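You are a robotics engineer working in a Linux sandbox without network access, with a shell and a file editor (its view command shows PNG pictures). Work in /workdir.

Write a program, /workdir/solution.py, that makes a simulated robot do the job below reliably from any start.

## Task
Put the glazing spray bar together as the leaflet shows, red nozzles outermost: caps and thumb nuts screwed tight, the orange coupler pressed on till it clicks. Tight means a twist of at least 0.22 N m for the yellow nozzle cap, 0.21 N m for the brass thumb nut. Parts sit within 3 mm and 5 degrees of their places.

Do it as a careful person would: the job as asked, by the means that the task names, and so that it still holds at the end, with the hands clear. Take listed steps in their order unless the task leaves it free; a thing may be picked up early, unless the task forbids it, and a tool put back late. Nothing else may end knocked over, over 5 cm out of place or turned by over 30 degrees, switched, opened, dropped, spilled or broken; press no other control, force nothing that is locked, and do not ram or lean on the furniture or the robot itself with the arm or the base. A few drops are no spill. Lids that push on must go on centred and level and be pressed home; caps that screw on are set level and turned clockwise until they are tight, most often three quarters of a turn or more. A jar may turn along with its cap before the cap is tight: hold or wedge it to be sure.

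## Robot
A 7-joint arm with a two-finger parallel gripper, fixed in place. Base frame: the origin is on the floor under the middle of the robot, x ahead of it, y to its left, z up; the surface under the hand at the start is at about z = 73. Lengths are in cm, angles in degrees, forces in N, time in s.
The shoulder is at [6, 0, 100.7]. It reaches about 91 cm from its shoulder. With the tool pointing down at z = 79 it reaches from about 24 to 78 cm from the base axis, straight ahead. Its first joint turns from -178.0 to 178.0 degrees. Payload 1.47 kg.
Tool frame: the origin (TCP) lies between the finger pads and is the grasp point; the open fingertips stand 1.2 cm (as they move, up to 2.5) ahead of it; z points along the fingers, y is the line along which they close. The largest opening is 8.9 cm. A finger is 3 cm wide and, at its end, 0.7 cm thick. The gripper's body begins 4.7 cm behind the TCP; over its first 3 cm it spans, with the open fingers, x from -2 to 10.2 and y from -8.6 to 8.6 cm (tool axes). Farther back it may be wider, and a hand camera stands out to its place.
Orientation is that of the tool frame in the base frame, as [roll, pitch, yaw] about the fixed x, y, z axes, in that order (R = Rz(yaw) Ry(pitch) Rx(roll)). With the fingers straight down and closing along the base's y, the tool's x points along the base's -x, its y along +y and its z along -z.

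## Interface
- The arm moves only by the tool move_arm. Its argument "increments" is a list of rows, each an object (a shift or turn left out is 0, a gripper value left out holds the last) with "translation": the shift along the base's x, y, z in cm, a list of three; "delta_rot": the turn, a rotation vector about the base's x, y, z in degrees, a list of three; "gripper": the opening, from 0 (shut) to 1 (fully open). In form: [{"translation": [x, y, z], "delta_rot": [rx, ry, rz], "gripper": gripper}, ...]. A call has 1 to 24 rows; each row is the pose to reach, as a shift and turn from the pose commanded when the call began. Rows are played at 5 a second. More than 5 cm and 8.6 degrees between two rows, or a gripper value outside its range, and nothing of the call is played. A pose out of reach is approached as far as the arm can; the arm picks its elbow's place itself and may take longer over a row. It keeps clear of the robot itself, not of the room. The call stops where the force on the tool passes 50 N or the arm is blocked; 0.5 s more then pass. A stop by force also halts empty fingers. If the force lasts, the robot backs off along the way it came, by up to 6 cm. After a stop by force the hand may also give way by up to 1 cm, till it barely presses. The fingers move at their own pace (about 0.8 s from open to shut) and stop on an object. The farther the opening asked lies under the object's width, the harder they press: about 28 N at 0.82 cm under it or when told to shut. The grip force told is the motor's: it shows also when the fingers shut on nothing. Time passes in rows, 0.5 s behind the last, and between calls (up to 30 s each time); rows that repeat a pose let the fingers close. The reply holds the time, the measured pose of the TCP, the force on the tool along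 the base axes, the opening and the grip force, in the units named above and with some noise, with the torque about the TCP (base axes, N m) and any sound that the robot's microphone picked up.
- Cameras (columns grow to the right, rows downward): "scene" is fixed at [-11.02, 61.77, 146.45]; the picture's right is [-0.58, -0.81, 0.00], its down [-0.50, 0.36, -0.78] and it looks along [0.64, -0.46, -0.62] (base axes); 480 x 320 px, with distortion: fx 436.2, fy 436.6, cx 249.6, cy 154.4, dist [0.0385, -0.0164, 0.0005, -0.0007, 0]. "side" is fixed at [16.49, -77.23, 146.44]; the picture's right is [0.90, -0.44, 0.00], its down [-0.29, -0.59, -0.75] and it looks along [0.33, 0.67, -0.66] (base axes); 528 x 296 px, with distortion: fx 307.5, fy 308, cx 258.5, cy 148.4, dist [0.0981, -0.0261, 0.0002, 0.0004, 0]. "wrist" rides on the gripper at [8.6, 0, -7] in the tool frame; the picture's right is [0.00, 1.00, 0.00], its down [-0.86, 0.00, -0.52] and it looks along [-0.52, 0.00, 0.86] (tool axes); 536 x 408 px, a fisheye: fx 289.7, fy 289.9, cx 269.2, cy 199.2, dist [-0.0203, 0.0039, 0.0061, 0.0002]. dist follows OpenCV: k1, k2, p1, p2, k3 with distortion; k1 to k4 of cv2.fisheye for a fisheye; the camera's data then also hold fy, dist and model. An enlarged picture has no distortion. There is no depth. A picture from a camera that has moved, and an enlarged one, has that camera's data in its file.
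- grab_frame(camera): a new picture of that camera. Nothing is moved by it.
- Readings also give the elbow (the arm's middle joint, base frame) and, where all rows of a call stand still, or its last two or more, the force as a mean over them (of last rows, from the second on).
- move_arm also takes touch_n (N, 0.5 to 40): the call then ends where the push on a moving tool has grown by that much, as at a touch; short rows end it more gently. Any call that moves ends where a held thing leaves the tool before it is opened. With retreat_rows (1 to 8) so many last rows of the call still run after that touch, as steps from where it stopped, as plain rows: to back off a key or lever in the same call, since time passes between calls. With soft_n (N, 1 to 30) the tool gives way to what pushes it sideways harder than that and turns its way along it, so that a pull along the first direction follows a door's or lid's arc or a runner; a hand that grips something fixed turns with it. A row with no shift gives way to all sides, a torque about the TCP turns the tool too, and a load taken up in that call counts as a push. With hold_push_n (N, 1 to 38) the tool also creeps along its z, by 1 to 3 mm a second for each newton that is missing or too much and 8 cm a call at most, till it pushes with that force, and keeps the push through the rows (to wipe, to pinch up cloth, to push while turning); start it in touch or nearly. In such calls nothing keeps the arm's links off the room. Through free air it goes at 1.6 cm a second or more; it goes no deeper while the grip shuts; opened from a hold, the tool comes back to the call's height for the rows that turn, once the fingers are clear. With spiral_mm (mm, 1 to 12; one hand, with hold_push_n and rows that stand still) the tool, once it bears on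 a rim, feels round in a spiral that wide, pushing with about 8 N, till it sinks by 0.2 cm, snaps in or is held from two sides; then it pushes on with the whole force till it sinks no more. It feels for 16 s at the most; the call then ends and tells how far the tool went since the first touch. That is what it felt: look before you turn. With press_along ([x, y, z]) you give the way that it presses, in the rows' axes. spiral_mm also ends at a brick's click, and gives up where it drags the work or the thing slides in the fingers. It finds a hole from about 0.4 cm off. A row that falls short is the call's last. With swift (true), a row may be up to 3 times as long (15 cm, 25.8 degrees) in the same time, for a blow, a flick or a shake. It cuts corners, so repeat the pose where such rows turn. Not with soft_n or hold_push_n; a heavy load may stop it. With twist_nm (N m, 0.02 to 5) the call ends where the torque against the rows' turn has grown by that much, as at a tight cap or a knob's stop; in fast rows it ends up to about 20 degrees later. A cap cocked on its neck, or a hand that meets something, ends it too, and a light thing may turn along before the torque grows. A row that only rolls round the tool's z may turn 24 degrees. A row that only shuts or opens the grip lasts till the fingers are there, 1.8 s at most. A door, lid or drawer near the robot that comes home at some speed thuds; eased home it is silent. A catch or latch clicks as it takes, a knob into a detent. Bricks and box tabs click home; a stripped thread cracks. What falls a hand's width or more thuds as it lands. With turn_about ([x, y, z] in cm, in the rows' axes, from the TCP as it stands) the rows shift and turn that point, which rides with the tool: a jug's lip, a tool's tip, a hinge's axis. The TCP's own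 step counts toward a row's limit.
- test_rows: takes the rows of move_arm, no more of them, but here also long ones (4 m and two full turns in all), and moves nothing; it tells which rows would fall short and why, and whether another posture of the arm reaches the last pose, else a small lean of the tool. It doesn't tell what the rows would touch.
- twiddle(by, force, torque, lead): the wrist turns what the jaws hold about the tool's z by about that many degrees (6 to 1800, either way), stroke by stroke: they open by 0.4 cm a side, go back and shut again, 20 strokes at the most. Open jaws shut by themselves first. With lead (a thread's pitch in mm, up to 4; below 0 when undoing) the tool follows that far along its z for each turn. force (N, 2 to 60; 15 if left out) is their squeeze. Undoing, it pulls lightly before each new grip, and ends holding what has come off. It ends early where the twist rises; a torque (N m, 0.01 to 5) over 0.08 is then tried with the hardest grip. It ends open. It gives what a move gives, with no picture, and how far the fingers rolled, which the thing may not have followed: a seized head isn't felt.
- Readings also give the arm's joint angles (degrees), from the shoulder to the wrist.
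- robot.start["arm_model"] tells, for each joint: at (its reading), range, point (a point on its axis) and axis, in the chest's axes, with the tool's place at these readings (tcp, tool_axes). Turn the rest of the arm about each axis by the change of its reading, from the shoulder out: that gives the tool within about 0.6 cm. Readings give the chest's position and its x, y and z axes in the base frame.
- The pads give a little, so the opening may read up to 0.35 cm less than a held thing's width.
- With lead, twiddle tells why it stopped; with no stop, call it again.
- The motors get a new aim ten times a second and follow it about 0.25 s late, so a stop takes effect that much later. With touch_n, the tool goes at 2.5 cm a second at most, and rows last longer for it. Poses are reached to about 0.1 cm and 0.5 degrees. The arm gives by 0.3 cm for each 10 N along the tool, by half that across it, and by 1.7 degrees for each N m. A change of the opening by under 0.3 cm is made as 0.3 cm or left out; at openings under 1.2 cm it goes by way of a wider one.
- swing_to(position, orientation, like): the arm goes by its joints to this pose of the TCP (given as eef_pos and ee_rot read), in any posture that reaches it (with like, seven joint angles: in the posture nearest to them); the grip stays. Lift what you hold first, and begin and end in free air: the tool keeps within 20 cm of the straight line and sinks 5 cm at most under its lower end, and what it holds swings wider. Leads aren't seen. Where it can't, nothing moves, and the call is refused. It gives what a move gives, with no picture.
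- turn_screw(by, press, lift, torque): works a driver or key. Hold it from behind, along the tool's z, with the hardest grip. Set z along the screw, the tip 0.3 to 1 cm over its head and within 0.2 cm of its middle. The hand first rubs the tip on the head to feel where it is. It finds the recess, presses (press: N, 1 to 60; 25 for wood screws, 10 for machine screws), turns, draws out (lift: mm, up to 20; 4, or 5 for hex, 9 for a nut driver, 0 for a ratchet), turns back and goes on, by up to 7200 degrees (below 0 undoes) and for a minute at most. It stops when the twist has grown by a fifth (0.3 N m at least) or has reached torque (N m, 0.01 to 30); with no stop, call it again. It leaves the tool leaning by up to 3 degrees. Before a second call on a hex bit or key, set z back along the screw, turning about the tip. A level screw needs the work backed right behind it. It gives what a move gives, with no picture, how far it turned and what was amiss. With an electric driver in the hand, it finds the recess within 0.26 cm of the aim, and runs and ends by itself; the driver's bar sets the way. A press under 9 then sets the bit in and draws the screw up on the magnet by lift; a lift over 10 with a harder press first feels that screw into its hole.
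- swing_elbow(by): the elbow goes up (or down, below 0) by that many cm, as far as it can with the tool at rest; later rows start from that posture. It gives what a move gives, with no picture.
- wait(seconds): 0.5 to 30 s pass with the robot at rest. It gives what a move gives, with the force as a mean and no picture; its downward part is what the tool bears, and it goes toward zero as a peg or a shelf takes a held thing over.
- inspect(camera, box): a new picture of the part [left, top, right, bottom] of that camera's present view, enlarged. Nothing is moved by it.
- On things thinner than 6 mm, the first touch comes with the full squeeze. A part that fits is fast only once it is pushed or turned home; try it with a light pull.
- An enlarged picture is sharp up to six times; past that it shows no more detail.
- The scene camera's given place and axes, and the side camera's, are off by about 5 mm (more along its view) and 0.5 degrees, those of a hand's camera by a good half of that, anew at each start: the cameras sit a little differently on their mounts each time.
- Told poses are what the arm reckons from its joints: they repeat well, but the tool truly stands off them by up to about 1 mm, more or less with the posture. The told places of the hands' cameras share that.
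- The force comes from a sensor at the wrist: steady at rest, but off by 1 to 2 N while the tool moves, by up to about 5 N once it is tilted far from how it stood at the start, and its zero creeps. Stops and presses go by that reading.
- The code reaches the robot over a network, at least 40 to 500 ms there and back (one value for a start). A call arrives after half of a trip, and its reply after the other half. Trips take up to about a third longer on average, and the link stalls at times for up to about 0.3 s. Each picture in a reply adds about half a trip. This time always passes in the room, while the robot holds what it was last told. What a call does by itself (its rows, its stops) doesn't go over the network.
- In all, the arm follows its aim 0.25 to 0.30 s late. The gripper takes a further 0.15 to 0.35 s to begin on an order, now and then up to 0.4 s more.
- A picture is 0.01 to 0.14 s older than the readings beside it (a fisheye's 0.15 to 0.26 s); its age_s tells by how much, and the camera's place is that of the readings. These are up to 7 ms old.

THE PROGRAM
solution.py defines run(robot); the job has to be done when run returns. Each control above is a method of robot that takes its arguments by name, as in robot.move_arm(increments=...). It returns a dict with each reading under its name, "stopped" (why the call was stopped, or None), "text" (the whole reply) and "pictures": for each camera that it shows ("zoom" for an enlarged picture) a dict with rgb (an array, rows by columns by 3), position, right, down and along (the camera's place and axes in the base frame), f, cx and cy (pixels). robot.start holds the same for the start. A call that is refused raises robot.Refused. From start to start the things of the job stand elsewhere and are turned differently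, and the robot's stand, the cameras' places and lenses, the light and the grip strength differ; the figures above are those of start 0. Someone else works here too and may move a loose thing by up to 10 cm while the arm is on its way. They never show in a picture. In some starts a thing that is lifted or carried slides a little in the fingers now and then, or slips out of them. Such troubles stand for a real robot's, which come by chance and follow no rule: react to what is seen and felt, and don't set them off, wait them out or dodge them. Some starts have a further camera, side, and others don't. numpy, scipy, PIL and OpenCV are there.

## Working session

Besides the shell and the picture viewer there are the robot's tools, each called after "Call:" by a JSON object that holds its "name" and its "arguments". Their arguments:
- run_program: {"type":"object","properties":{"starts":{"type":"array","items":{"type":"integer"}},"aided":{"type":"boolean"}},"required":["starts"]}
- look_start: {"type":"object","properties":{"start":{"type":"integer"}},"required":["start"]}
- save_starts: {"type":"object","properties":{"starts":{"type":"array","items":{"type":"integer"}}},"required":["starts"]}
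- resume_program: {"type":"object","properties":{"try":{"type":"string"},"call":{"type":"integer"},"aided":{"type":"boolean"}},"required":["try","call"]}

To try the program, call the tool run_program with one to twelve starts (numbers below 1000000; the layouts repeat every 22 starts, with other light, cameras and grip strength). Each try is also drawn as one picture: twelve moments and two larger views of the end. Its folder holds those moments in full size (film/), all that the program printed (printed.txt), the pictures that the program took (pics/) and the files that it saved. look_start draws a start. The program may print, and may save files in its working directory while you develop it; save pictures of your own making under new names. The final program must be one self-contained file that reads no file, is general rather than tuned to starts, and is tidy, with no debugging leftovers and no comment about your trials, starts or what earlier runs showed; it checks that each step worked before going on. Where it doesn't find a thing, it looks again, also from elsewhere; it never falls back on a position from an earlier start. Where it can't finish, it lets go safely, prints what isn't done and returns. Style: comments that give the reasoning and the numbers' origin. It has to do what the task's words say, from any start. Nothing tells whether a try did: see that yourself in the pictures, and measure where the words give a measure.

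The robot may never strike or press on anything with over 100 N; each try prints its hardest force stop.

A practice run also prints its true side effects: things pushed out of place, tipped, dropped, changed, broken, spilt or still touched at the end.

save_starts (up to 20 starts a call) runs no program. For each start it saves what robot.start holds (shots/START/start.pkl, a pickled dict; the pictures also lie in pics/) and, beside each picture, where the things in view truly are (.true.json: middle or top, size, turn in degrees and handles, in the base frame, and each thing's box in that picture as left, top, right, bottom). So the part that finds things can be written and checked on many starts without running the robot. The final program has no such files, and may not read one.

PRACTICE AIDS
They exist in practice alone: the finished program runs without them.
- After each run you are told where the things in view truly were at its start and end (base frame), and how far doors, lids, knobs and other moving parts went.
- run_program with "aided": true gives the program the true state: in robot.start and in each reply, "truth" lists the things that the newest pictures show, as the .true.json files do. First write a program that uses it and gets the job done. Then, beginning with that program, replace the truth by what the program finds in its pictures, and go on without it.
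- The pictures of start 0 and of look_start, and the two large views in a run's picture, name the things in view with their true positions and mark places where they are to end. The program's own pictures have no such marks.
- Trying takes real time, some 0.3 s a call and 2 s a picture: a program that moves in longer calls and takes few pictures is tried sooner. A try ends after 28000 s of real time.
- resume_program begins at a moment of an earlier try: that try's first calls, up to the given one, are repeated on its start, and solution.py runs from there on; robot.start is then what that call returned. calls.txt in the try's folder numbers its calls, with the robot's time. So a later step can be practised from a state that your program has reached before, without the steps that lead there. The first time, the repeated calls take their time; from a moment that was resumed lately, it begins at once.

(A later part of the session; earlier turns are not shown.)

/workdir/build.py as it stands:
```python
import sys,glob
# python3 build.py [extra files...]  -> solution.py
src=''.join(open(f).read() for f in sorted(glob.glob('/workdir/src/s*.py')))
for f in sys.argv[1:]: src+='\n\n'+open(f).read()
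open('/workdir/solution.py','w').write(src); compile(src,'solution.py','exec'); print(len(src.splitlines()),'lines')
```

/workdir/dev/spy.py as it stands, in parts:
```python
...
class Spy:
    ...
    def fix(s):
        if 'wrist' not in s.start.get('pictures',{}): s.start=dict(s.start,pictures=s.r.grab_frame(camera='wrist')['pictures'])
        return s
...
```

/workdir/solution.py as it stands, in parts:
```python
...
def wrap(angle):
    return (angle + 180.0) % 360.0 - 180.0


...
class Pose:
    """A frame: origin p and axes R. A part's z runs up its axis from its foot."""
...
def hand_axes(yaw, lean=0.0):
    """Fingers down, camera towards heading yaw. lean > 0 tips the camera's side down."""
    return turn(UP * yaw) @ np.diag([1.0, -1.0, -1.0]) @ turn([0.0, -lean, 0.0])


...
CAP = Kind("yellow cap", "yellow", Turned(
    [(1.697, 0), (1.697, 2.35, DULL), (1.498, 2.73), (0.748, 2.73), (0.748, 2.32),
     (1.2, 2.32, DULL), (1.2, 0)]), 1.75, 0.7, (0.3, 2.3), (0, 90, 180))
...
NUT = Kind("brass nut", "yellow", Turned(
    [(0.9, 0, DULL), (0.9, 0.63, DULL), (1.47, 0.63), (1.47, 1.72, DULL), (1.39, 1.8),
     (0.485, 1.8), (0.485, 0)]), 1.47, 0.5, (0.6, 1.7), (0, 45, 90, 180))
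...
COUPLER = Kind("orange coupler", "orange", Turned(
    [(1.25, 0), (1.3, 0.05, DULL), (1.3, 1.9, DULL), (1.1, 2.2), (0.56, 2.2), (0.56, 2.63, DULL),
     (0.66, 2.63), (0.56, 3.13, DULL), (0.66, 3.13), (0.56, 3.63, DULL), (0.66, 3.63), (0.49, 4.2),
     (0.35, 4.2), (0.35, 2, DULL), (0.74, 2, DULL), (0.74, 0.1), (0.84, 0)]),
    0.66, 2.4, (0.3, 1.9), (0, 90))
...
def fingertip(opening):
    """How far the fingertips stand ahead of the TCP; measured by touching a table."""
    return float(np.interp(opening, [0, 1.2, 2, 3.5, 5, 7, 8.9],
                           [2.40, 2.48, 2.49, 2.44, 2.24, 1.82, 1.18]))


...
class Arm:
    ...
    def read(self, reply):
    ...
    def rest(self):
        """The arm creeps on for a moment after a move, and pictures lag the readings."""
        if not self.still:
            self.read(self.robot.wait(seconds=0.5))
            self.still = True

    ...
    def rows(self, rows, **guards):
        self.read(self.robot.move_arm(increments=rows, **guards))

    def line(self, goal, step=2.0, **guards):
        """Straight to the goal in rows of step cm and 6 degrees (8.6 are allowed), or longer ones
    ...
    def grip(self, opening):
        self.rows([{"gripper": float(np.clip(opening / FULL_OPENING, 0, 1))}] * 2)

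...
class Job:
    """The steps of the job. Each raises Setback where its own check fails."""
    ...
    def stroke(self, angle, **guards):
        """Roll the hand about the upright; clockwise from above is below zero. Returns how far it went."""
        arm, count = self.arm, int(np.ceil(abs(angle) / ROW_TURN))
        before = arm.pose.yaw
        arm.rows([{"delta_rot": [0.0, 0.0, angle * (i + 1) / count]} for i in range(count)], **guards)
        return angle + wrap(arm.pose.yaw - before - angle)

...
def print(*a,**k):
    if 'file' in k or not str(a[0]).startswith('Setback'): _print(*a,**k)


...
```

View /workdir/runs/026_start93/film.png

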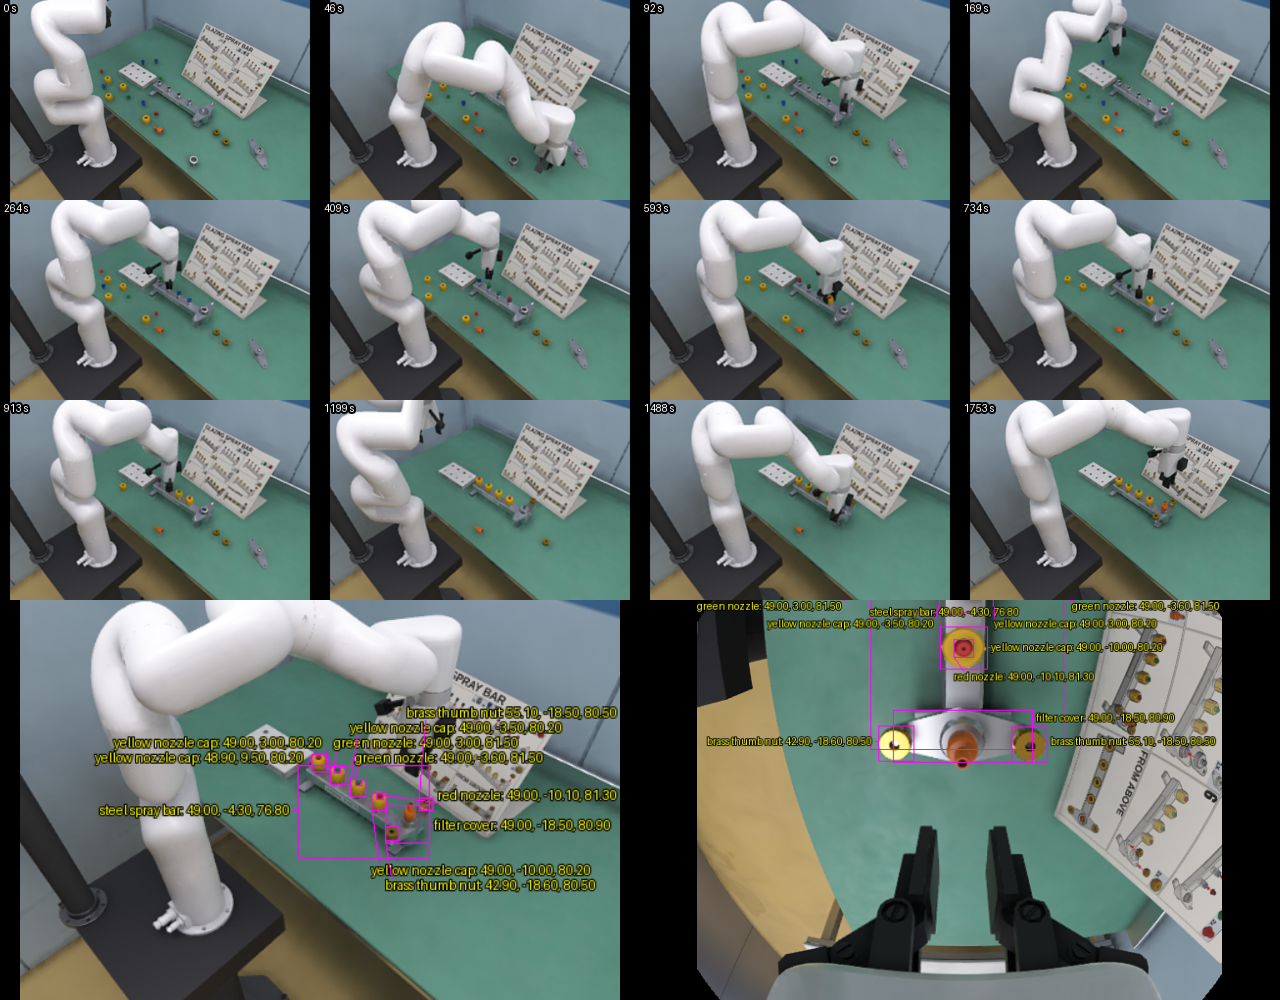

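```bash
cd /workdir && cp -r src src_bak9 && python3 build.py && grep -n -i -E "say\(|pickle|open\(|start [0-9]|run 0|trial|debug|TODO" solution.py; python3 -c "
import ast;t=ast.parse(open('solution.py').read());print([n.name for n in t.body if hasattr(n,'name')][-3:])"
```

```text
2230 lines
['Planner', 'Job', 'run']
```

Call:
{"name": "run_program", "arguments": {"starts": [12,13,14,15,16,17,18,19,20,21]}}

```text
start 12: the program ran to its end; ended at 1508 s after 810 calls; force stops 0; side effects: none; picture: runs/027_start12/film.png
truly, at the start (base frame, cm): steel spray bar middle [44.7, -6.0, 76.8], turned -1.0 degrees; blue strainer middle [51.1, 60.1, 74.3], turned -11.0 degrees; red nozzle middle [63.5, 29.8, 74.0], turned -176.0 degrees; blue strainer middle [42.5, 50.0, 74.3], turned -119.0 degrees; green nozzle middle [26.2, 30.6, 74.2], turned 116.0 degrees; blue strainer middle [31.4, 61.0, 74.3], turned -125.0 degrees; green nozzle middle [33.3, 10.5, 74.2], turned 124.0 degrees; blue strainer middle [67.8, 37.5, 74.3], turned 10.0 degrees; red nozzle middle [48.2, 50.0, 74.0], turned 117.0 degrees; white filter middle [60.3, -36.0, 74.7], turned -105.0 degrees; filter cover middle [43.0, -24.4, 74.7], turned 146.0 degrees; yellow nozzle cap middle [67.1, 44.2, 74.4], turned 49.0 degrees; yellow nozzle cap middle [41.7, 25.2, 74.4], turned -159.0 degrees; yellow nozzle cap middle [53.4, 7.0, 74.4], turned -30.0 degrees; yellow nozzle cap middle [44.8, 6.1, 74.4], turned -53.0 degrees; brass thumb nut middle [52.3, -37.9, 73.9], turned -132.0 degrees
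truly, at the end (base frame, cm): steel spray bar middle [44.7, -6.0, 76.8], turned -1.0 degrees; blue strainer middle [50.5, -6.2, 79.5], turned -161.0 degrees; red nozzle middle [50.5, -6.2, 81.3], turned 144.0 degrees; blue strainer middle [37.5, -5.9, 79.5], turned -175.0 degrees; green nozzle middle [43.9, -5.9, 81.5], turned 49.0 degrees; blue strainer middle [43.9, -6.0, 79.5], turned 166.0 degrees; green nozzle middle [37.5, -5.8, 81.5], turned 90.0 degrees; blue strainer middle [31.0, -5.7, 79.5], turned -30.0 degrees; red nozzle middle [31.0, -5.7, 81.3], turned 53.0 degrees; white filter middle [58.9, -6.3, 78.9], turned -66.0 degrees; filter cover middle [58.9, -6.3, 80.9], turned 179.0 degrees; yellow nozzle cap middle [50.4, -6.1, 80.2], turned 107.0 degrees; yellow nozzle cap middle [30.9, -5.7, 80.2], turned -133.0 degrees; yellow nozzle cap middle [43.9, -6.0, 80.2], turned 30.0 degrees; yellow nozzle cap middle [37.4, -5.8, 80.2], turned 5.0 degrees; brass thumb nut middle [58.8, -12.4, 80.5], turned 61.0 degrees
The spray bar is put together.

start 13: the program ran to its end; ended at 1738 s after 887 calls; force stops 0; side effects: none; picture: runs/027_start13/film.png
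truly, at the start (base frame, cm): steel spray bar middle [38.5, 5.1, 76.8], turned 118.0 degrees; blue strainer middle [30.8, 47.9, 74.3], turned 127.0 degrees; red nozzle middle [36.0, 55.8, 74.0], turned 55.0 degrees; blue strainer middle [40.8, 29.6, 74.3], turned 130.0 degrees; green nozzle middle [63.4, 29.0, 74.2], turned 20.0 degrees; blue strainer middle [45.6, 51.7, 74.3], turned -147.0 degrees; green nozzle middle [41.4, 35.6, 74.2], turned -145.0 degrees; blue strainer middle [57.1, 5.2, 74.3], turned -159.0 degrees; red nozzle middle [61.7, 37.3, 74.0], turned -40.0 degrees; white filter middle [64.4, -32.5, 74.7], turned -172.0 degrees; filter cover middle [52.9, -23.1, 74.7], turned 97.0 degrees; yellow nozzle cap middle [38.0, 47.3, 74.4], turned -63.0 degrees; yellow nozzle cap middle [34.8, 28.7, 74.4], turned -28.0 degrees; yellow nozzle cap middle [27.9, 29.6, 74.4], turned 158.0 degrees; yellow nozzle cap middle [61.1, 21.5, 74.4], turned 109.0 degrees; brass thumb nut middle [39.7, -22.8, 73.9], turned -24.0 degrees
truly, at the end (base frame, cm): steel spray bar middle [38.5, 5.1, 76.8], turned 118.0 degrees; blue strainer middle [45.1, -7.1, 79.5], turned 56.0 degrees; red nozzle middle [45.1, -7.1, 81.3], turned -19.0 degrees; blue strainer middle [42.0, -1.4, 79.5], turned 99.0 degrees; green nozzle middle [38.9, 4.4, 81.5], turned 0.0 degrees; blue strainer middle [38.9, 4.4, 79.5], turned 174.0 degrees; green nozzle middle [42.0, -1.3, 81.5], turned 167.0 degrees; red nozzle middle [35.9, 10.1, 81.3], turned -55.0 degrees; white filter middle [31.7, 17.5, 78.9], turned -123.0 degrees; filter cover middle [31.7, 17.6, 80.9], turned 118.0 degrees; yellow nozzle cap middle [45.1, -7.1, 80.2], turned -65.0 degrees; yellow nozzle cap middle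 [42.0, -1.3, 80.2], turned -8.0 degrees; yellow nozzle cap middle [38.9, 4.4, 80.2], turned 174.0 degrees; yellow nozzle cap middle [35.8, 10.1, 80.2], turned 116.0 degrees; brass thumb nut middle [26.4, 14.7, 80.5], turned 93.0 degrees; brass thumb nut middle [37.1, 20.5, 80.5], turned 105.0 degrees
Setback: the brass nut slipped out of the fingers.
Setback: the orange coupler slipped out of the fingers.
The spray bar is put together.

start 14: the program ran to its end; ended at 1548 s after 802 calls; force stops 0; side effects: none; picture: runs/027_start14/film.png
truly, at the start (base frame, cm): steel spray bar middle [49.9, 5.4, 76.8], turned -28.0 degrees; blue strainer middle [39.8, 52.6, 74.3], turned -29.0 degrees; red nozzle middle [37.5, 44.3, 74.0], turned 86.0 degrees; blue strainer middle [62.3, 61.9, 74.3], turned 63.0 degrees; green nozzle middle [48.0, 49.9, 74.2], turned 38.0 degrees; blue strainer middle [55.5, 57.0, 74.3], turned -138.0 degrees; green nozzle middle [32.1, 52.4, 74.2], turned -43.0 degrees; blue strainer middle [67.9, 37.8, 74.3], turned -7.0 degrees; red nozzle middle [46.0, 35.5, 74.0], turned 63.0 degrees; white filter middle [33.7, -15.5, 74.7], turned 95.0 degrees; filter cover middle [57.1, -25.5, 74.7], turned 80.0 degrees; yellow nozzle cap middle [66.7, 27.2, 74.4], turned -123.0 degrees; yellow nozzle cap middle [40.9, 34.2, 74.4], turned -17.0 degrees; yellow nozzle cap middle [48.9, 23.4, 74.4], turned 11.0 degrees; yellow nozzle cap middle [55.5, 28.1, 74.4], turned -134.0 degrees; brass thumb nut middle [55.6, -17.5, 73.9], turned -49.0 degrees
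truly, at the end (base frame, cm): steel spray bar middle [49.9, 5.4, 76.8], turned -28.0 degrees; blue strainer middle [43.5, 8.7, 79.5], turned -61.0 degrees; red nozzle middle [37.8, 11.8, 81.3], turned 48.0 degrees; blue strainer middle [37.8, 11.8, 79.5], turned 133.0 degrees; green nozzle middle [49.3, 5.7, 81.5], turned -5.0 degrees; blue strainer middle [55.0, 2.7, 79.5], turned 151.0 degrees; green nozzle middle [43.5, 8.7, 81.5], turned -94.0 degrees; blue strainer middle [49.3, 5.7, 79.5], turned -24.0 degrees; red nozzle middle [55.1, 2.7, 81.3], turned 22.0 degrees; white filter middle [62.5, -1.2, 78.9], turned 108.0 degrees; filter cover middle [62.5, -1.2, 80.9], turned -28.0 degrees; yellow nozzle cap middle [55.0, 2.7, 80.2], turned -144.0 degrees; yellow nozzle cap middle [37.7, 11.8, 80.2], turned 26.0 degrees; yellow nozzle cap middle [43.5, 8.7, 80.2], turned 74.0 degrees; yellow nozzle cap middle [49.2, 5.7, 80.2], turned -87.0 degrees; brass thumb nut middle [65.3, 4.2, 80.5], turned 125.0 degrees
The spray bar is put together.

start 15: the program ran to its end; ended at 1598 s after 916 calls; force stops 0; side effects: none; picture: runs/027_start15/film.png
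truly, at the start (base frame, cm): steel spray bar middle [43.7, -28.1, 76.8], turned -135.0 degrees; blue strainer middle [43.7, -5.7, 74.3], turned -90.0 degrees; red nozzle middle [37.1, -15.7, 74.0], turned -3.0 degrees; blue strainer middle [61.3, -25.1, 74.3], turned 31.0 degrees; blue strainer middle [81.9, 9.5, 74.3], turned -119.0 degrees; green nozzle middle [72.9, 12.8, 74.2], turned -179.0 degrees; blue strainer middle [55.7, -5.0, 73.9], turned 85.0 degrees; red nozzle middle [50.2, 5.8, 74.0], turned 134.0 degrees; white filter middle [-0.7, -44.3, 74.7], turned -59.0 degrees; filter cover middle [27.8, -65.1, 74.7], turned 149.0 degrees; yellow nozzle cap middle [80.8, -18.9, 74.4], turned 66.0 degrees; yellow nozzle cap middle [38.2, -8.8, 74.4], turned 118.0 degrees; yellow nozzle cap middle [53.1, 11.6, 74.4], turned -11.0 degrees; yellow nozzle cap middle [42.9, 1.0, 74.4], turned 130.0 degrees; brass thumb nut middle [9.4, -42.1, 73.9], turned -11.0 degrees; brass thumb nut middle [18.3, -43.8, 73.9], turned 170.0 degrees
truly, at the end (base frame, cm): steel spray bar middle [43.7, -28.1, 76.8], turned -135.0 degrees; blue strainer middle [48.8, -22.9, 79.5], turned -104.0 degrees; red nozzle middle [39.7, -32.2, 81.3], turned -23.0 degrees; blue strainer middle [44.2, -27.6, 79.5], turned 25.0 degrees; green nozzle middle [48.8, -22.9, 81.5], turned -97.0 degrees; green nozzle middle [44.3, -27.5, 81.5], turned 133.0 degrees; blue strainer middle [53.4, -18.3, 79.5], turned 89.0 degrees; white filter middle [33.7, -38.2, 78.9], turned -8.0 degrees; filter cover middle [33.7, -38.2, 80.9], turned 45.0 degrees; yellow nozzle cap middle [39.7, -32.1, 80.2], turned 34.0 degrees; yellow nozzle cap middle [44.2, -27.5, 80.2], turned -178.0 degrees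; yellow nozzle cap middle [48.8, -22.9, 80.2], turned 17.0 degrees; yellow nozzle cap middle [53.3, -18.2, 80.2], turned -179.0 degrees; brass thumb nut middle [38.0, -42.5, 80.5], turned -144.0 degrees; brass thumb nut middle [29.4, -33.9, 80.5], turned 5.0 degrees; orange hose coupler middle [33.7, -38.2, 83.3], turned -173.0 degrees
The spray bar is put together.

start 16: the program ran to its end; ended at 1674 s after 879 calls; force stops 0; side effects: none; picture: runs/027_start16/film.png
truly, at the start (base frame, cm): steel spray bar middle [34.8, -30.5, 76.8], turned 59.0 degrees; blue strainer middle [62.6, -38.2, 74.3], turned 136.0 degrees; red nozzle middle [73.2, -9.1, 74.0], turned -63.0 degrees; blue strainer middle [57.9, -1.1, 74.3], turned -13.0 degrees; green nozzle middle [73.1, -27.3, 74.2], turned 176.0 degrees; blue strainer middle [54.7, -17.3, 74.3], turned -61.0 degrees; green nozzle middle [55.6, -45.8, 74.2], turned 15.0 degrees; blue strainer middle [62.5, -11.3, 74.3], turned -67.0 degrees; red nozzle middle [50.0, -1.8, 74.0], turned 165.0 degrees; white filter middle [39.6, -47.6, 74.7], turned -36.0 degrees; filter cover middle [37.8, -77.8, 74.7], turned -150.0 degrees; yellow nozzle cap middle [65.8, 8.2, 74.4], turned 3.0 degrees; yellow nozzle cap middle [54.5, -8.9, 74.4], turned -8.0 degrees; yellow nozzle cap middle [64.0, -3.2, 74.4], turned -159.0 degrees; yellow nozzle cap middle [83.9, -28.4, 74.4], turned -83.0 degrees; brass thumb nut middle [18.0, -65.1, 73.9], turned 98.0 degrees
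truly, at the end (base frame, cm): steel spray bar middle [34.8, -30.5, 76.8], turned 59.0 degrees; blue strainer middle [37.7, -25.6, 79.5], turned 34.0 degrees; red nozzle middle [37.7, -25.7, 81.3], turned -96.0 degrees; blue strainer middle [27.7, -42.4, 79.5], turned -78.0 degrees; green nozzle middle [34.4, -31.2, 81.5], turned 167.0 degrees; blue strainer middle [31.1, -36.8, 79.5], turned -86.0 degrees; green nozzle middle [31.2, -36.8, 81.5], turned 2.0 degrees; blue strainer middle [34.4, -31.2, 79.5], turned -101.0 degrees; red nozzle middle [27.7, -42.4, 81.3], turned 102.0 degrees; white filter middle [42.0, -18.3, 78.9], turned 8.0 degrees; filter cover middle [42.0, -18.2, 80.9], turned -120.0 degrees; yellow nozzle cap middle [34.4, -31.2, 80.2], turned 21.0 degrees; yellow nozzle cap middle [27.8, -42.4, 80.2], turned 12.0 degrees; yellow nozzle cap middle [31.1, -36.8, 80.2], turned -143.0 degrees; yellow nozzle cap middle [37.7, -25.6, 80.2], turned 9.0 degrees; brass thumb nut middle [36.8, -15.2, 80.5], turned -174.0 degrees
Setback: the brass nut slipped out of the fingers.
The spray bar is put together.

start 17: the program ran to its end; ended at 1460 s after 803 calls; force stops 0; side effects: none; picture: runs/027_start17/film.png
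truly, at the start (base frame, cm): steel spray bar middle [33.7, -37.3, 76.8], turned -22.0 degrees; blue strainer middle [51.2, -2.1, 74.3], turned -158.0 degrees; red nozzle middle [76.4, -2.1, 74.0], turned 25.0 degrees; blue strainer middle [54.0, 2.0, 74.3], turned -119.0 degrees; green nozzle middle [54.4, -28.8, 74.2], turned 178.0 degrees; blue strainer middle [43.3, -22.8, 74.3], turned 67.0 degrees; green nozzle middle [43.1, -15.0, 74.2], turned -146.0 degrees; blue strainer middle [58.2, -19.6, 73.9], turned -24.0 degrees; red nozzle middle [36.8, -12.3, 74.0], turned -11.0 degrees; white filter middle [17.2, -54.7, 74.7], turned -18.0 degrees; filter cover middle [1.0, -48.0, 74.7], turned -69.0 degrees; yellow nozzle cap middle [71.2, 9.1, 74.4], turned 134.0 degrees; yellow nozzle cap middle [76.2, -34.3, 74.4], turned 61.0 degrees; yellow nozzle cap middle [48.8, -13.2, 74.4], turned -91.0 degrees; yellow nozzle cap middle [65.5, 2.4, 74.4], turned 90.0 degrees; brass thumb nut middle [11.1, -40.1, 73.9], turned -137.0 degrees
truly, at the end (base frame, cm): steel spray bar middle [33.7, -37.3, 76.8], turned -22.0 degrees; blue strainer middle [33.0, -37.1, 79.5], turned -152.0 degrees; red nozzle middle [39.0, -39.5, 81.3], turned -27.0 degrees; blue strainer middle [27.0, -34.6, 79.5], turned -178.0 degrees; green nozzle middle [33.0, -37.0, 81.5], turned 155.0 degrees; blue strainer middle [39.0, -39.5, 79.5], turned -45.0 degrees; green nozzle middle [27.1, -34.6, 81.5], turned 174.0 degrees; blue strainer middle [21.0, -32.1, 79.5], turned -46.0 degrees; red nozzle middle [21.0, -32.1, 81.3], turned -55.0 degrees; white filter middle [46.8, -42.7, 78.9], turned 26.0 degrees; filter cover middle [46.8, -42.7, 80.9], turned -22.0 degrees; yellow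 nozzle cap middle [27.0, -34.5, 80.2], turned 116.0 degrees; yellow nozzle cap middle [39.0, -39.4, 80.2], turned 28.0 degrees; yellow nozzle cap middle [21.0, -32.1, 80.2], turned -40.0 degrees; yellow nozzle cap middle [33.0, -37.0, 80.2], turned 118.0 degrees; brass thumb nut middle [49.2, -37.0, 80.5], turned -6.0 degrees
The spray bar is put together.

start 18: the program ran to its end; ended at 1522 s after 868 calls; force stops 0; side effects: none; picture: runs/027_start18/film.png
truly, at the start (base frame, cm): steel spray bar middle [50.0, -31.7, 76.8], turned -137.0 degrees; blue strainer middle [73.2, 2.9, 74.3], turned 120.0 degrees; red nozzle middle [83.6, -16.5, 74.0], turned -90.0 degrees; blue strainer middle [69.3, -33.5, 74.3], turned 89.0 degrees; green nozzle middle [85.1, -3.2, 74.2], turned 69.0 degrees; blue strainer middle [76.3, 10.6, 74.3], turned 149.0 degrees; green nozzle middle [63.9, 9.1, 74.2], turned 62.0 degrees; blue strainer middle [59.1, 1.5, 74.3], turned -171.0 degrees; red nozzle middle [52.8, -8.6, 74.0], turned -6.0 degrees; white filter middle [41.7, -53.4, 74.7], turned -81.0 degrees; filter cover middle [34.0, -61.6, 74.7], turned -85.0 degrees; yellow nozzle cap middle [67.8, 4.8, 74.4], turned -20.0 degrees; yellow nozzle cap middle [64.7, -4.7, 74.4], turned 69.0 degrees; yellow nozzle cap middle [58.9, -9.7, 74.4], turned -103.0 degrees; yellow nozzle cap middle [66.3, 14.4, 74.4], turned 153.0 degrees; brass thumb nut middle [21.3, -49.5, 73.9], turned -10.0 degrees
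truly, at the end (base frame, cm): steel spray bar middle [50.0, -31.7, 76.8], turned -137.0 degrees; blue strainer middle [55.4, -26.8, 79.5], turned 90.0 degrees; red nozzle middle [45.8, -35.6, 81.3], turned -132.0 degrees; blue strainer middle [45.8, -35.6, 79.5], turned -33.0 degrees; green nozzle middle [50.6, -31.2, 81.5], turned 31.0 degrees; blue strainer middle [50.6, -31.2, 79.5], turned 114.0 degrees; green nozzle middle [55.4, -26.8, 81.5], turned 23.0 degrees; blue strainer middle [60.2, -22.4, 79.5], turned 26.0 degrees; red nozzle middle [60.2, -22.4, 81.3], turned -19.0 degrees; white filter middle [39.5, -41.3, 78.9], turned -76.0 degrees; filter cover middle [39.6, -41.3, 80.9], turned -137.0 degrees; yellow nozzle cap middle [45.8, -35.5, 80.2], turned 81.0 degrees; yellow nozzle cap middle [55.3, -26.7, 80.2], turned 137.0 degrees; yellow nozzle cap middle [60.1, -22.3, 80.2], turned -105.0 degrees; yellow nozzle cap middle [50.6, -31.1, 80.2], turned -174.0 degrees; brass thumb nut middle [43.7, -45.8, 80.5], turned -143.0 degrees
Setback: the fingers missed the blue strainer.
The spray bar is put together.

start 19: the program ran to its end; ended at 1470 s after 782 calls; force stops 0; side effects: none; picture: runs/027_start19/film.png
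truly, at the start (base frame, cm): steel spray bar middle [50.8, 1.6, 76.8], turned -88.0 degrees; blue strainer middle [56.5, 24.4, 74.3], turned 65.0 degrees; red nozzle middle [27.2, 27.1, 74.0], turned 79.0 degrees; blue strainer middle [39.8, 4.3, 74.3], turned -29.0 degrees; green nozzle middle [46.2, 55.5, 74.2], turned 44.0 degrees; blue strainer middle [34.1, 43.1, 74.3], turned 34.0 degrees; green nozzle middle [32.4, 18.7, 74.2], turned 56.0 degrees; blue strainer middle [40.7, 23.9, 74.3], turned 108.0 degrees; red nozzle middle [45.2, 49.5, 74.0], turned -115.0 degrees; white filter middle [54.1, -45.3, 74.7], turned 48.0 degrees; filter cover middle [41.1, -26.9, 74.7], turned -137.0 degrees; yellow nozzle cap middle [64.5, 43.3, 74.4], turned 83.0 degrees; yellow nozzle cap middle [37.8, 36.7, 74.4], turned 92.0 degrees; yellow nozzle cap middle [31.5, 11.1, 74.4], turned -35.0 degrees; yellow nozzle cap middle [33.5, 50.1, 74.4], turned -154.0 degrees; brass thumb nut middle [35.6, -41.0, 73.9], turned -150.0 degrees
truly, at the end (base frame, cm): steel spray bar middle [50.8, 1.6, 76.8], turned -88.0 degrees; red nozzle middle [50.3, 15.3, 81.3], turned 45.0 degrees; green nozzle middle [50.8, 2.3, 81.5], turned -8.0 degrees; blue strainer middle [50.8, 2.3, 79.5], turned -8.0 degrees; green nozzle middle [50.6, 8.9, 81.5], turned 29.0 degrees; blue strainer middle [50.3, 15.3, 79.5], turned 96.0 degrees; red nozzle middle [51.1, -4.2, 81.3], turned -175.0 degrees; white filter middle [51.3, -12.6, 78.9], turned 63.0 degrees; filter cover middle [51.3, -12.6, 80.9], turned 92.0 degrees; yellow nozzle cap middle [51.0, -4.1, 80.2], turned 113.0 degrees; yellow nozzle cap middle [50.8, 2.4, 80.2], turned 135.0 degrees; yellow nozzle cap middle [50.3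, 15.3, 80.2], turned 37.0 degrees; yellow nozzle cap middle [50.5, 8.9, 80.2], turned -118.0 degrees; brass thumb nut middle [45.2, -12.9, 80.5], turned 37.0 degrees; brass thumb nut middle [57.4, -12.4, 80.5], turned 20.0 degrees; orange hose coupler middle [51.3, -12.6, 83.3], turned 105.0 degrees
The spray bar is put together.

start 20: the program ran to its end; ended at 1549 s after 780 calls; force stops 0; side effects: none; picture: runs/027_start20/film.png
truly, at the start (base frame, cm): steel spray bar middle [46.1, -0.4, 76.8], turned 4.0 degrees; blue strainer middle [66.3, 22.6, 74.3], turned -28.0 degrees; red nozzle middle [38.8, 13.9, 74.0], turned 60.0 degrees; blue strainer middle [62.7, 42.2, 74.3], turned 57.0 degrees; green nozzle middle [35.8, 34.7, 74.2], turned 62.0 degrees; blue strainer middle [64.0, 47.1, 74.3], turned 93.0 degrees; green nozzle middle [36.4, 26.5, 74.2], turned 63.0 degrees; blue strainer middle [42.0, 54.7, 74.3], turned -170.0 degrees; red nozzle middle [29.4, 15.5, 74.0], turned 98.0 degrees; white filter middle [30.0, -22.0, 74.7], turned -6.0 degrees; filter cover middle [52.6, -26.1, 74.7], turned 34.0 degrees; yellow nozzle cap middle [37.7, 41.1, 74.4], turned -64.0 degrees; yellow nozzle cap middle [35.1, 19.6, 74.4], turned -19.0 degrees; yellow nozzle cap middle [30.0, 26.6, 74.4], turned 138.0 degrees; yellow nozzle cap middle [30.1, 42.5, 74.4], turned 174.0 degrees; brass thumb nut middle [58.6, -14.2, 73.9], turned -81.0 degrees
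truly, at the end (base frame, cm): steel spray bar middle [46.1, -0.4, 76.8], turned 4.0 degrees; blue strainer middle [51.9, -0.1, 79.5], turned -150.0 degrees; red nozzle middle [32.4, -1.4, 81.3], turned 34.0 degrees; blue strainer middle [32.4, -1.4, 79.5], turned 16.0 degrees; green nozzle middle [38.8, -0.9, 81.5], turned 9.0 degrees; blue strainer middle [38.9, -0.9, 79.5], turned 147.0 degrees; green nozzle middle [45.3, -0.6, 81.5], turned 18.0 degrees; blue strainer middle [45.3, -0.5, 79.5], turned 144.0 degrees; red nozzle middle [51.9, -0.1, 81.3], turned 64.0 degrees; white filter middle [60.3, 0.5, 78.9], turned 54.0 degrees; filter cover middle [60.2, 0.5, 80.9], turned 4.0 degrees; yellow nozzle cap middle [45.3, -0.5, 80.2], turned -43.0 degrees; yellow nozzle cap middle [32.3, -1.4, 80.2], turned 17.0 degrees; yellow nozzle cap middle [51.8, -0.1, 80.2], turned 96.0 degrees; yellow nozzle cap middle [38.8, -0.9, 80.2], turned 180.0 degrees; brass thumb nut middle [59.9, 6.6, 80.5], turned 97.0 degrees
The spray bar is put together.

start 21: the program ran to its end; ended at 1693 s after 803 calls; force stops 0; side effects: none; picture: runs/027_start21/film.png
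truly, at the start (base frame, cm): steel spray bar middle [59.0, -4.3, 76.8], turned -90.0 degrees; blue strainer middle [56.6, 40.3, 74.3], turned -4.0 degrees; red nozzle middle [51.4, 43.4, 74.0], turned 151.0 degrees; blue strainer middle [68.3, 33.5, 74.3], turned -131.0 degrees; green nozzle middle [74.4, 26.1, 74.2], turned -48.0 degrees; blue strainer middle [74.2, 7.3, 74.3], turned -11.0 degrees; green nozzle middle [38.4, -0.3, 74.2], turned -114.0 degrees; blue strainer middle [36.7, 16.6, 74.3], turned -163.0 degrees; red nozzle middle [55.1, 19.5, 75.8], turned 106.0 degrees; white filter middle [57.8, -37.4, 74.7], turned 33.0 degrees; filter cover middle [41.5, -11.2, 74.7], turned 95.0 degrees; yellow nozzle cap middle [47.7, 22.4, 74.4], turned 81.0 degrees; yellow nozzle cap middle [40.1, 24.6, 74.4], turned -103.0 degrees; yellow nozzle cap middle [42.7, 40.4, 74.4], turned -37.0 degrees; yellow nozzle cap middle [45.1, 12.3, 74.4], turned 96.0 degrees; brass thumb nut middle [72.9, -18.1, 73.9], turned -110.0 degrees
truly, at the end (base frame, cm): steel spray bar middle [59.0, -4.3, 76.8], turned -90.0 degrees; blue strainer middle [59.1, 3.0, 79.5], turned -31.0 degrees; red nozzle middle [59.1, 9.5, 81.3], turned 116.0 degrees; green nozzle middle [59.0, -3.6, 81.5], turned -81.0 degrees; blue strainer middle [59.0, -10.1, 79.5], turned -126.0 degrees; green nozzle middle [59.0, 3.0, 81.5], turned -113.0 degrees; blue strainer middle [59.1, 9.5, 79.5], turned 176.0 degrees; red nozzle middle [59.0, -10.1, 81.3], turned 72.0 degrees; white filter middle [59.0, -18.5, 78.9], turned 59.0 degrees; filter cover middle [58.9, -18.5, 80.9], turned -90.0 degrees; yellow nozzle cap middle [59.0, -10.0, 80.2], turned 50.0 degrees; yellow nozzle cap middle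 [59.0, -3.5, 80.2], turned -87.0 degrees; yellow nozzle cap middle [59.0, 9.5, 80.2], turned -4.0 degrees; yellow nozzle cap middle [59.0, 3.0, 80.2], turned 155.0 degrees; brass thumb nut middle [65.1, -18.5, 80.5], turned 121.0 degrees; brass thumb nut middle [52.9, -18.5, 80.5], turned 28.0 degrees
The spray bar is put together.
```

```bash
cd /workdir; ls runs/027_start12 runs/027_start12/film; ls runs/027_start12/pics | tail -5; ls runs/027_start12/pics | wc -l; tail -30 runs/027_start12/calls.txt | cut -c1-260; cmp solution.py runs/027_start12/solution.py && echo same
```

```text
runs/027_start12:
calls.txt
film
film.png
pics
printed.txt
solution.py

runs/027_start12/film:
00_0s.png
01_50s.png
02_90s.png
03_147s.png
04_232s.png
05_361s.png
06_496s.png
07_688s.png
08_852s.png
09_1050s.png
10_1230s.png
11_1508s.png
849_zoom.png
852_zoom.json
852_zoom.png
872_zoom.json
872_zoom.png
240
781 1471.4 s move_arm
782 1473.8 s move_arm
783 1475.5 s swing_to
784 1476.6 s wait
785 1476.7 s inspect
786 1476.9 s inspect
787 1479.2 s move_arm
788 1480.3 s wait
789 1480.4 s inspect
790 1483.9 s move_arm
791 1485.0 s wait
792 1486.0 s move_arm
793 1487.1 s move_arm
794 1488.1 s move_arm
795 1489.2 s move_arm
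796 1490.2 s move_arm
797 1491.2 s move_arm
798 1492.3 s move_arm
799 1493.3 s move_arm
800 1494.4 s move_arm
801 1495.4 s move_arm
802 1496.5 s move_arm
803 1497.5 s move_arm
804 1498.5 s move_arm
805 1499.6 s move_arm
806 1501.0 s move_arm
807 1504.0 s move_arm
808 1505.1 s wait
809 1505.2 s inspect
810 1508.4 s move_arm
same
```

```bash
cd /workdir && cat > tmp/ends.py <<'EOF'
import sys,glob,re,cv2,numpy as np
run=sys.argv[1]; tiles=[]; zooms=[]
for d in sorted(glob.glob(f'runs/{run}_start*'),key=lambda s:int(s.split('start')[1])):
    s=d.split('start')[1]
    f=cv2.imread(d+'/film.png'); t=f[600:1000,690:1230].copy()
    t=cv2.resize(t,None,fx=.72,fy=.72,interpolation=cv2.INTER_AREA); cv2.putText(t,s,(5,280),0,.8,(255,255,255),2); tiles.append(t)
    z=sorted(glob.glob(d+'/pics/*_zoom.png'),key=lambda p:int(re.search(r'(\d+)_zoom',p).group(1)))[-1]
    t=cv2.resize(cv2.imread(z),(300,300),interpolation=cv2.INTER_AREA); cv2.putText(t,s,(5,290),0,.8,(255,255,255),2); zooms.append(t)
def grid(ts,c):
    ts=ts+[np.zeros_like(ts[0])]*(-len(ts)%c); return np.vstack([np.hstack(ts[i:i+c]) for i in range(0,len(ts),c)])
cv2.imwrite('tmp/ends.png',grid(tiles,4)); cv2.imwrite('tmp/zooms.png',grid(zooms,5))
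EOF
python3 tmp/ends.py 027
```

```text
(no output)
```

View /workdir/tmp/ends.png

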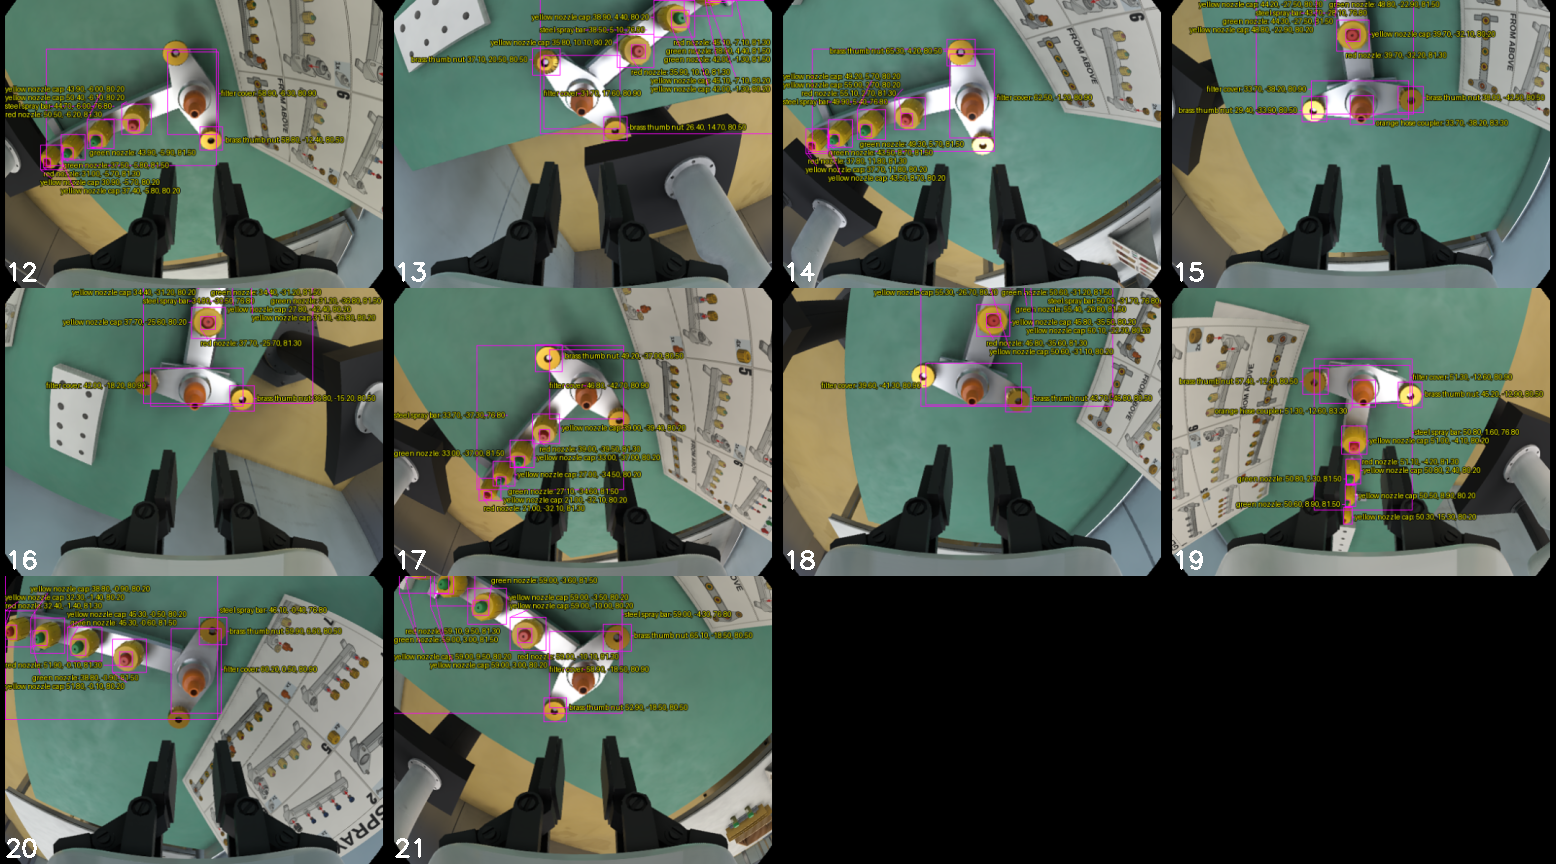

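View /workdir/tmp/zooms.png

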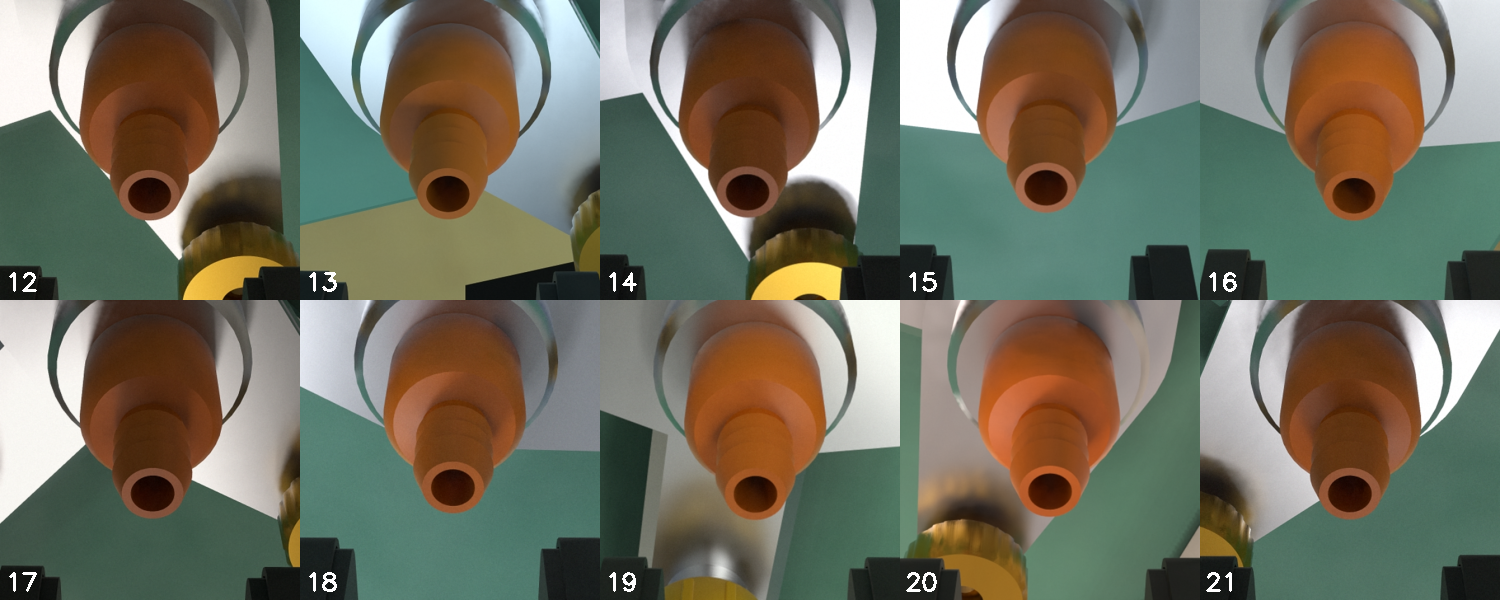

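```bash
cd /workdir && cp solution.py final_solution.py && cat > dev/audit.py <<'EOF'
# audit at the end of a finished try: twist that each cap / nut withstands, and a pull on the coupler
def run(robot):
    robot=Spy(robot).fix(); job=Job(robot); arm=job.arm
    things=[(CAP,45.1,-7.1,80.2),(CAP,42.0,-1.3,80.2),(CAP,38.9,4.4,80.2),(CAP,35.8,10.1,80.2),(NUT,26.4,14.7,80.5),(NUT,37.1,20.5,80.5),(COUPLER,31.7,17.55,83.3)]
    for kind,x,y,z in things:
        w=2*kind.girth; p=np.array([x,y,z-kind.height/2+kind.tips+fingertip(w)])
        axes=hand_axes(118 if kind is CAP else 28)
        arm.line(Pose([*arm.pose.p[:2],94],arm.pose.R)); 
        for _ in range(2): arm.line(Pose([x,y,94],axes))
        arm.grip(w+1.2); arm.line(Pose(p,axes),0.5,touch_n=4); arm.rest(); z0=arm.torque[2]; f0=arm.force
        arm.grip(0); arm.rest()
        if kind is COUPLER:
            out=[]
            for _ in range(3):
                arm.rows([{"translation":[0,0,.1]}]*2); out.append(round(arm.force[2]-f0[2],1))
            print('coupler pull',out,'w',arm.opening); arm.line(Pose(p,axes))
        else:
            y0=arm.pose.yaw; cw=[]
            for _ in range(14):
                job.stroke(-1.0); cw.append(round(arm.torque[2]-z0,2))
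                if cw[-1]>=0.25: break
            print(kind.name,'w',arm.opening,'clockwise',cw,'rolled',round(wrap(y0-arm.pose.yaw),1))
            arm.grip(w+1); arm.rest(); z0=arm.torque[2]; arm.grip(0); ccw=[]
            for _ in range(16):
                job.stroke(1.0); ccw.append(round(z0-arm.torque[2],2))
            print('   undoing',ccw)
        arm.grip(w+1.2)
    arm.line(Pose([*arm.pose.p[:2],94],arm.pose.R))
EOF
python3 build.py dev/spy.py dev/audit.py; tail -1 runs/027_start13/calls.txt
```

```text
2287 lines
887 1737.8 s move_arm
```

Call:
{"name": "resume_program", "arguments": {"try": "027_start13", "call": 887}}

```text
start 13: the program ran to its end; ended at 2001 s after 200 calls; force stops 0; side effects: none; picture: runs/028_start13/film.png
truly, at the start (base frame, cm): steel spray bar middle [38.5, 5.1, 76.8], turned 118.0 degrees; blue strainer middle [30.8, 47.9, 74.3], turned 127.0 degrees; red nozzle middle [36.0, 55.8, 74.0], turned 55.0 degrees; blue strainer middle [40.8, 29.6, 74.3], turned 130.0 degrees; green nozzle middle [63.4, 29.0, 74.2], turned 20.0 degrees; blue strainer middle [45.6, 51.7, 74.3], turned -147.0 degrees; green nozzle middle [41.4, 35.6, 74.2], turned -145.0 degrees; blue strainer middle [57.1, 5.2, 74.3], turned -159.0 degrees; red nozzle middle [61.7, 37.3, 74.0], turned -40.0 degrees; white filter middle [64.4, -32.5, 74.7], turned -172.0 degrees; filter cover middle [52.9, -23.1, 74.7], turned 97.0 degrees; yellow nozzle cap middle [38.0, 47.3, 74.4], turned -63.0 degrees; yellow nozzle cap middle [34.8, 28.7, 74.4], turned -28.0 degrees; yellow nozzle cap middle [27.9, 29.6, 74.4], turned 158.0 degrees; yellow nozzle cap middle [61.1, 21.5, 74.4], turned 109.0 degrees; brass thumb nut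 middle [39.7, -22.8, 73.9], turned -24.0 degrees
truly, at the end (base frame, cm): steel spray bar middle [38.5, 5.1, 76.8], turned 118.0 degrees; blue strainer middle [45.1, -7.1, 79.5], turned 57.0 degrees; red nozzle middle [45.1, -7.1, 81.3], turned -17.0 degrees; blue strainer middle [42.0, -1.3, 79.5], turned 100.0 degrees; green nozzle middle [38.9, 4.4, 81.5], turned 3.0 degrees; blue strainer middle [38.9, 4.4, 79.5], turned 175.0 degrees; green nozzle middle [42.0, -1.3, 81.5], turned 170.0 degrees; red nozzle middle [35.9, 10.1, 81.3], turned -52.0 degrees; white filter middle [31.7, 17.6, 78.9], turned -123.0 degrees; filter cover middle [31.8, 17.6, 80.9], turned 119.0 degrees; yellow nozzle cap middle [45.1, -7.1, 80.2], turned -49.0 degrees; yellow nozzle cap middle [42.0, -1.3, 80.2], turned 7.0 degrees; yellow nozzle cap middle [38.9, 4.4, 80.2], turned -171.0 degrees; yellow nozzle cap middle [35.8, 10.1, 80.2], turned 132.0 degrees; brass thumb nut middle [26.4, 14.7, 80.5], turned 109.0 degrees; brass thumb nut middle [37.1, 20.5, 80.5], turned 116.0 degrees
yellow cap w 3.4 clockwise [np.float64(0.23), np.float64(0.36)] rolled 1.2
   undoing [np.float64(0.05), np.float64(0.31), np.float64(0.26), np.float64(0.24), np.float64(0.18), np.float64(0.06), np.float64(0.06), np.float64(0.1), np.float64(0.11), np.float64(0.07), np.float64(0.04), np.float64(0.04), np.float64(0.04), np.float64(0.02), np.float64(0.03), np.float64(0.03)]
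yellow cap w 3.55 clockwise [np.float64(0.32)] rolled 0.4
   undoing [np.float64(0.15), np.float64(0.27), np.float64(0.18), np.float64(0.25), np.float64(0.1), np.float64(0.2), np.float64(0.17), np.float64(0.17), np.float64(0.09), np.float64(0.08), np.float64(0.07), np.float64(0.08), np.float64(0.06), np.float64(0.05), np.float64(0.05), np.float64(0.04)]
yellow cap w 3.55 clockwise [np.float64(0.23), np.float64(0.28)] rolled 1.1
   undoing [np.float64(-0.11), np.float64(0.24), np.float64(0.18), np.float64(0.2), np.float64(0.11), np.float64(0.16), np.float64(0.1), np.float64(0.09), np.float64(0.07), np.float64(0.08), np.float64(0.05), np.float64(0.04), np.float64(0.03), np.float64(0.03), np.float64(0.03), np.float64(0.03)]
yellow cap w 3.4 clockwise [np.float64(0.33)] rolled 0.3
   undoing [np.float64(0.14), np.float64(0.09), np.float64(0.33), np.float64(0.13), np.float64(0.29), np.float64(0.25), np.float64(0.15), np.float64(0.19), np.float64(0.11), np.float64(0.09), np.float64(0.06), np.float64(0.1), np.float64(0.06), np.float64(0.05), np.float64(0.03), np.float64(0.04)]
brass nut w 2.92 clockwise [np.float64(0.19), np.float64(0.18), np.float64(0.14), np.float64(0.08), np.float64(0.09), np.float64(0.09), np.float64(0.02), np.float64(0.24), np.float64(0.28)] rolled 8.0
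   undoing [np.float64(0.32), np.float64(0.04), np.float64(0.25), np.float64(-0.04), np.float64(0.05), np.float64(0.09), np.float64(0.17), np.float64(-0.09), np.float64(0.11), np.float64(-0.1), np.float64(0.05), np.float64(-0.05), np.float64(-0.04), np.float64(0.01), np.float64(0.01), np.float64(0.03)]
brass nut w 2.92 clockwise [np.float64(0.2), np.float64(0.36)] rolled 1.8
   undoing [np.float64(0.18), np.float64(0.25), np.float64(0.27), np.float64(0.22), np.float64(0.23), np.float64(0.16), np.float64(0.2), np.float64(-0.03), np.float64(0.14), np.float64(0.01), np.float64(-0.06), np.float64(0.02), np.float64(0.01), np.float64(0.03), np.float64(0.01), np.float64(0.02)]
coupler pull [np.float64(-2.6), np.float64(-4.8), np.float64(-9.9)] w 1.2
```

```bash
cd /workdir && python3 - <<'EOF'
s=open('dev/audit.py').read()
a=s.index("            arm.grip(w+1); arm.rest(); z0"); b=s.index("        arm.grip(w+1.2)\n    arm.line")
s=s[:a]+s[b:]
s=s.replace("cw.append(round(arm.torque[2]-z0,2))","cw.append(round(float(arm.torque[2]-z0),2))").replace("out.append(round(arm.force[2]-f0[2],1))","out.append(round(float(arm.force[2]-f0[2]),1))").replace(">=0.25",">=0.23")
open('dev/audit2.py','w').write(s)
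EOF
cmp final_solution.py runs/027_start12/solution.py && echo "final_solution.py is the tested file"; python3 build.py dev/spy.py dev/audit2.py; tail -14 solution.py
```

```text
final_solution.py is the tested file
2283 lines
        arm.grip(0); arm.rest()
        if kind is COUPLER:
            out=[]
            for _ in range(3):
                arm.rows([{"translation":[0,0,.1]}]*2); out.append(round(float(arm.force[2]-f0[2]),1))
            print('coupler pull',out,'w',arm.opening); arm.line(Pose(p,axes))
        else:
            y0=arm.pose.yaw; cw=[]
            for _ in range(14):
                job.stroke(-1.0); cw.append(round(float(arm.torque[2]-z0),2))
                if cw[-1]>=0.23: break
            print(kind.name,'w',arm.opening,'clockwise',cw,'rolled',round(wrap(y0-arm.pose.yaw),1))
        arm.grip(w+1.2)
    arm.line(Pose([*arm.pose.p[:2],94],arm.pose.R))
```

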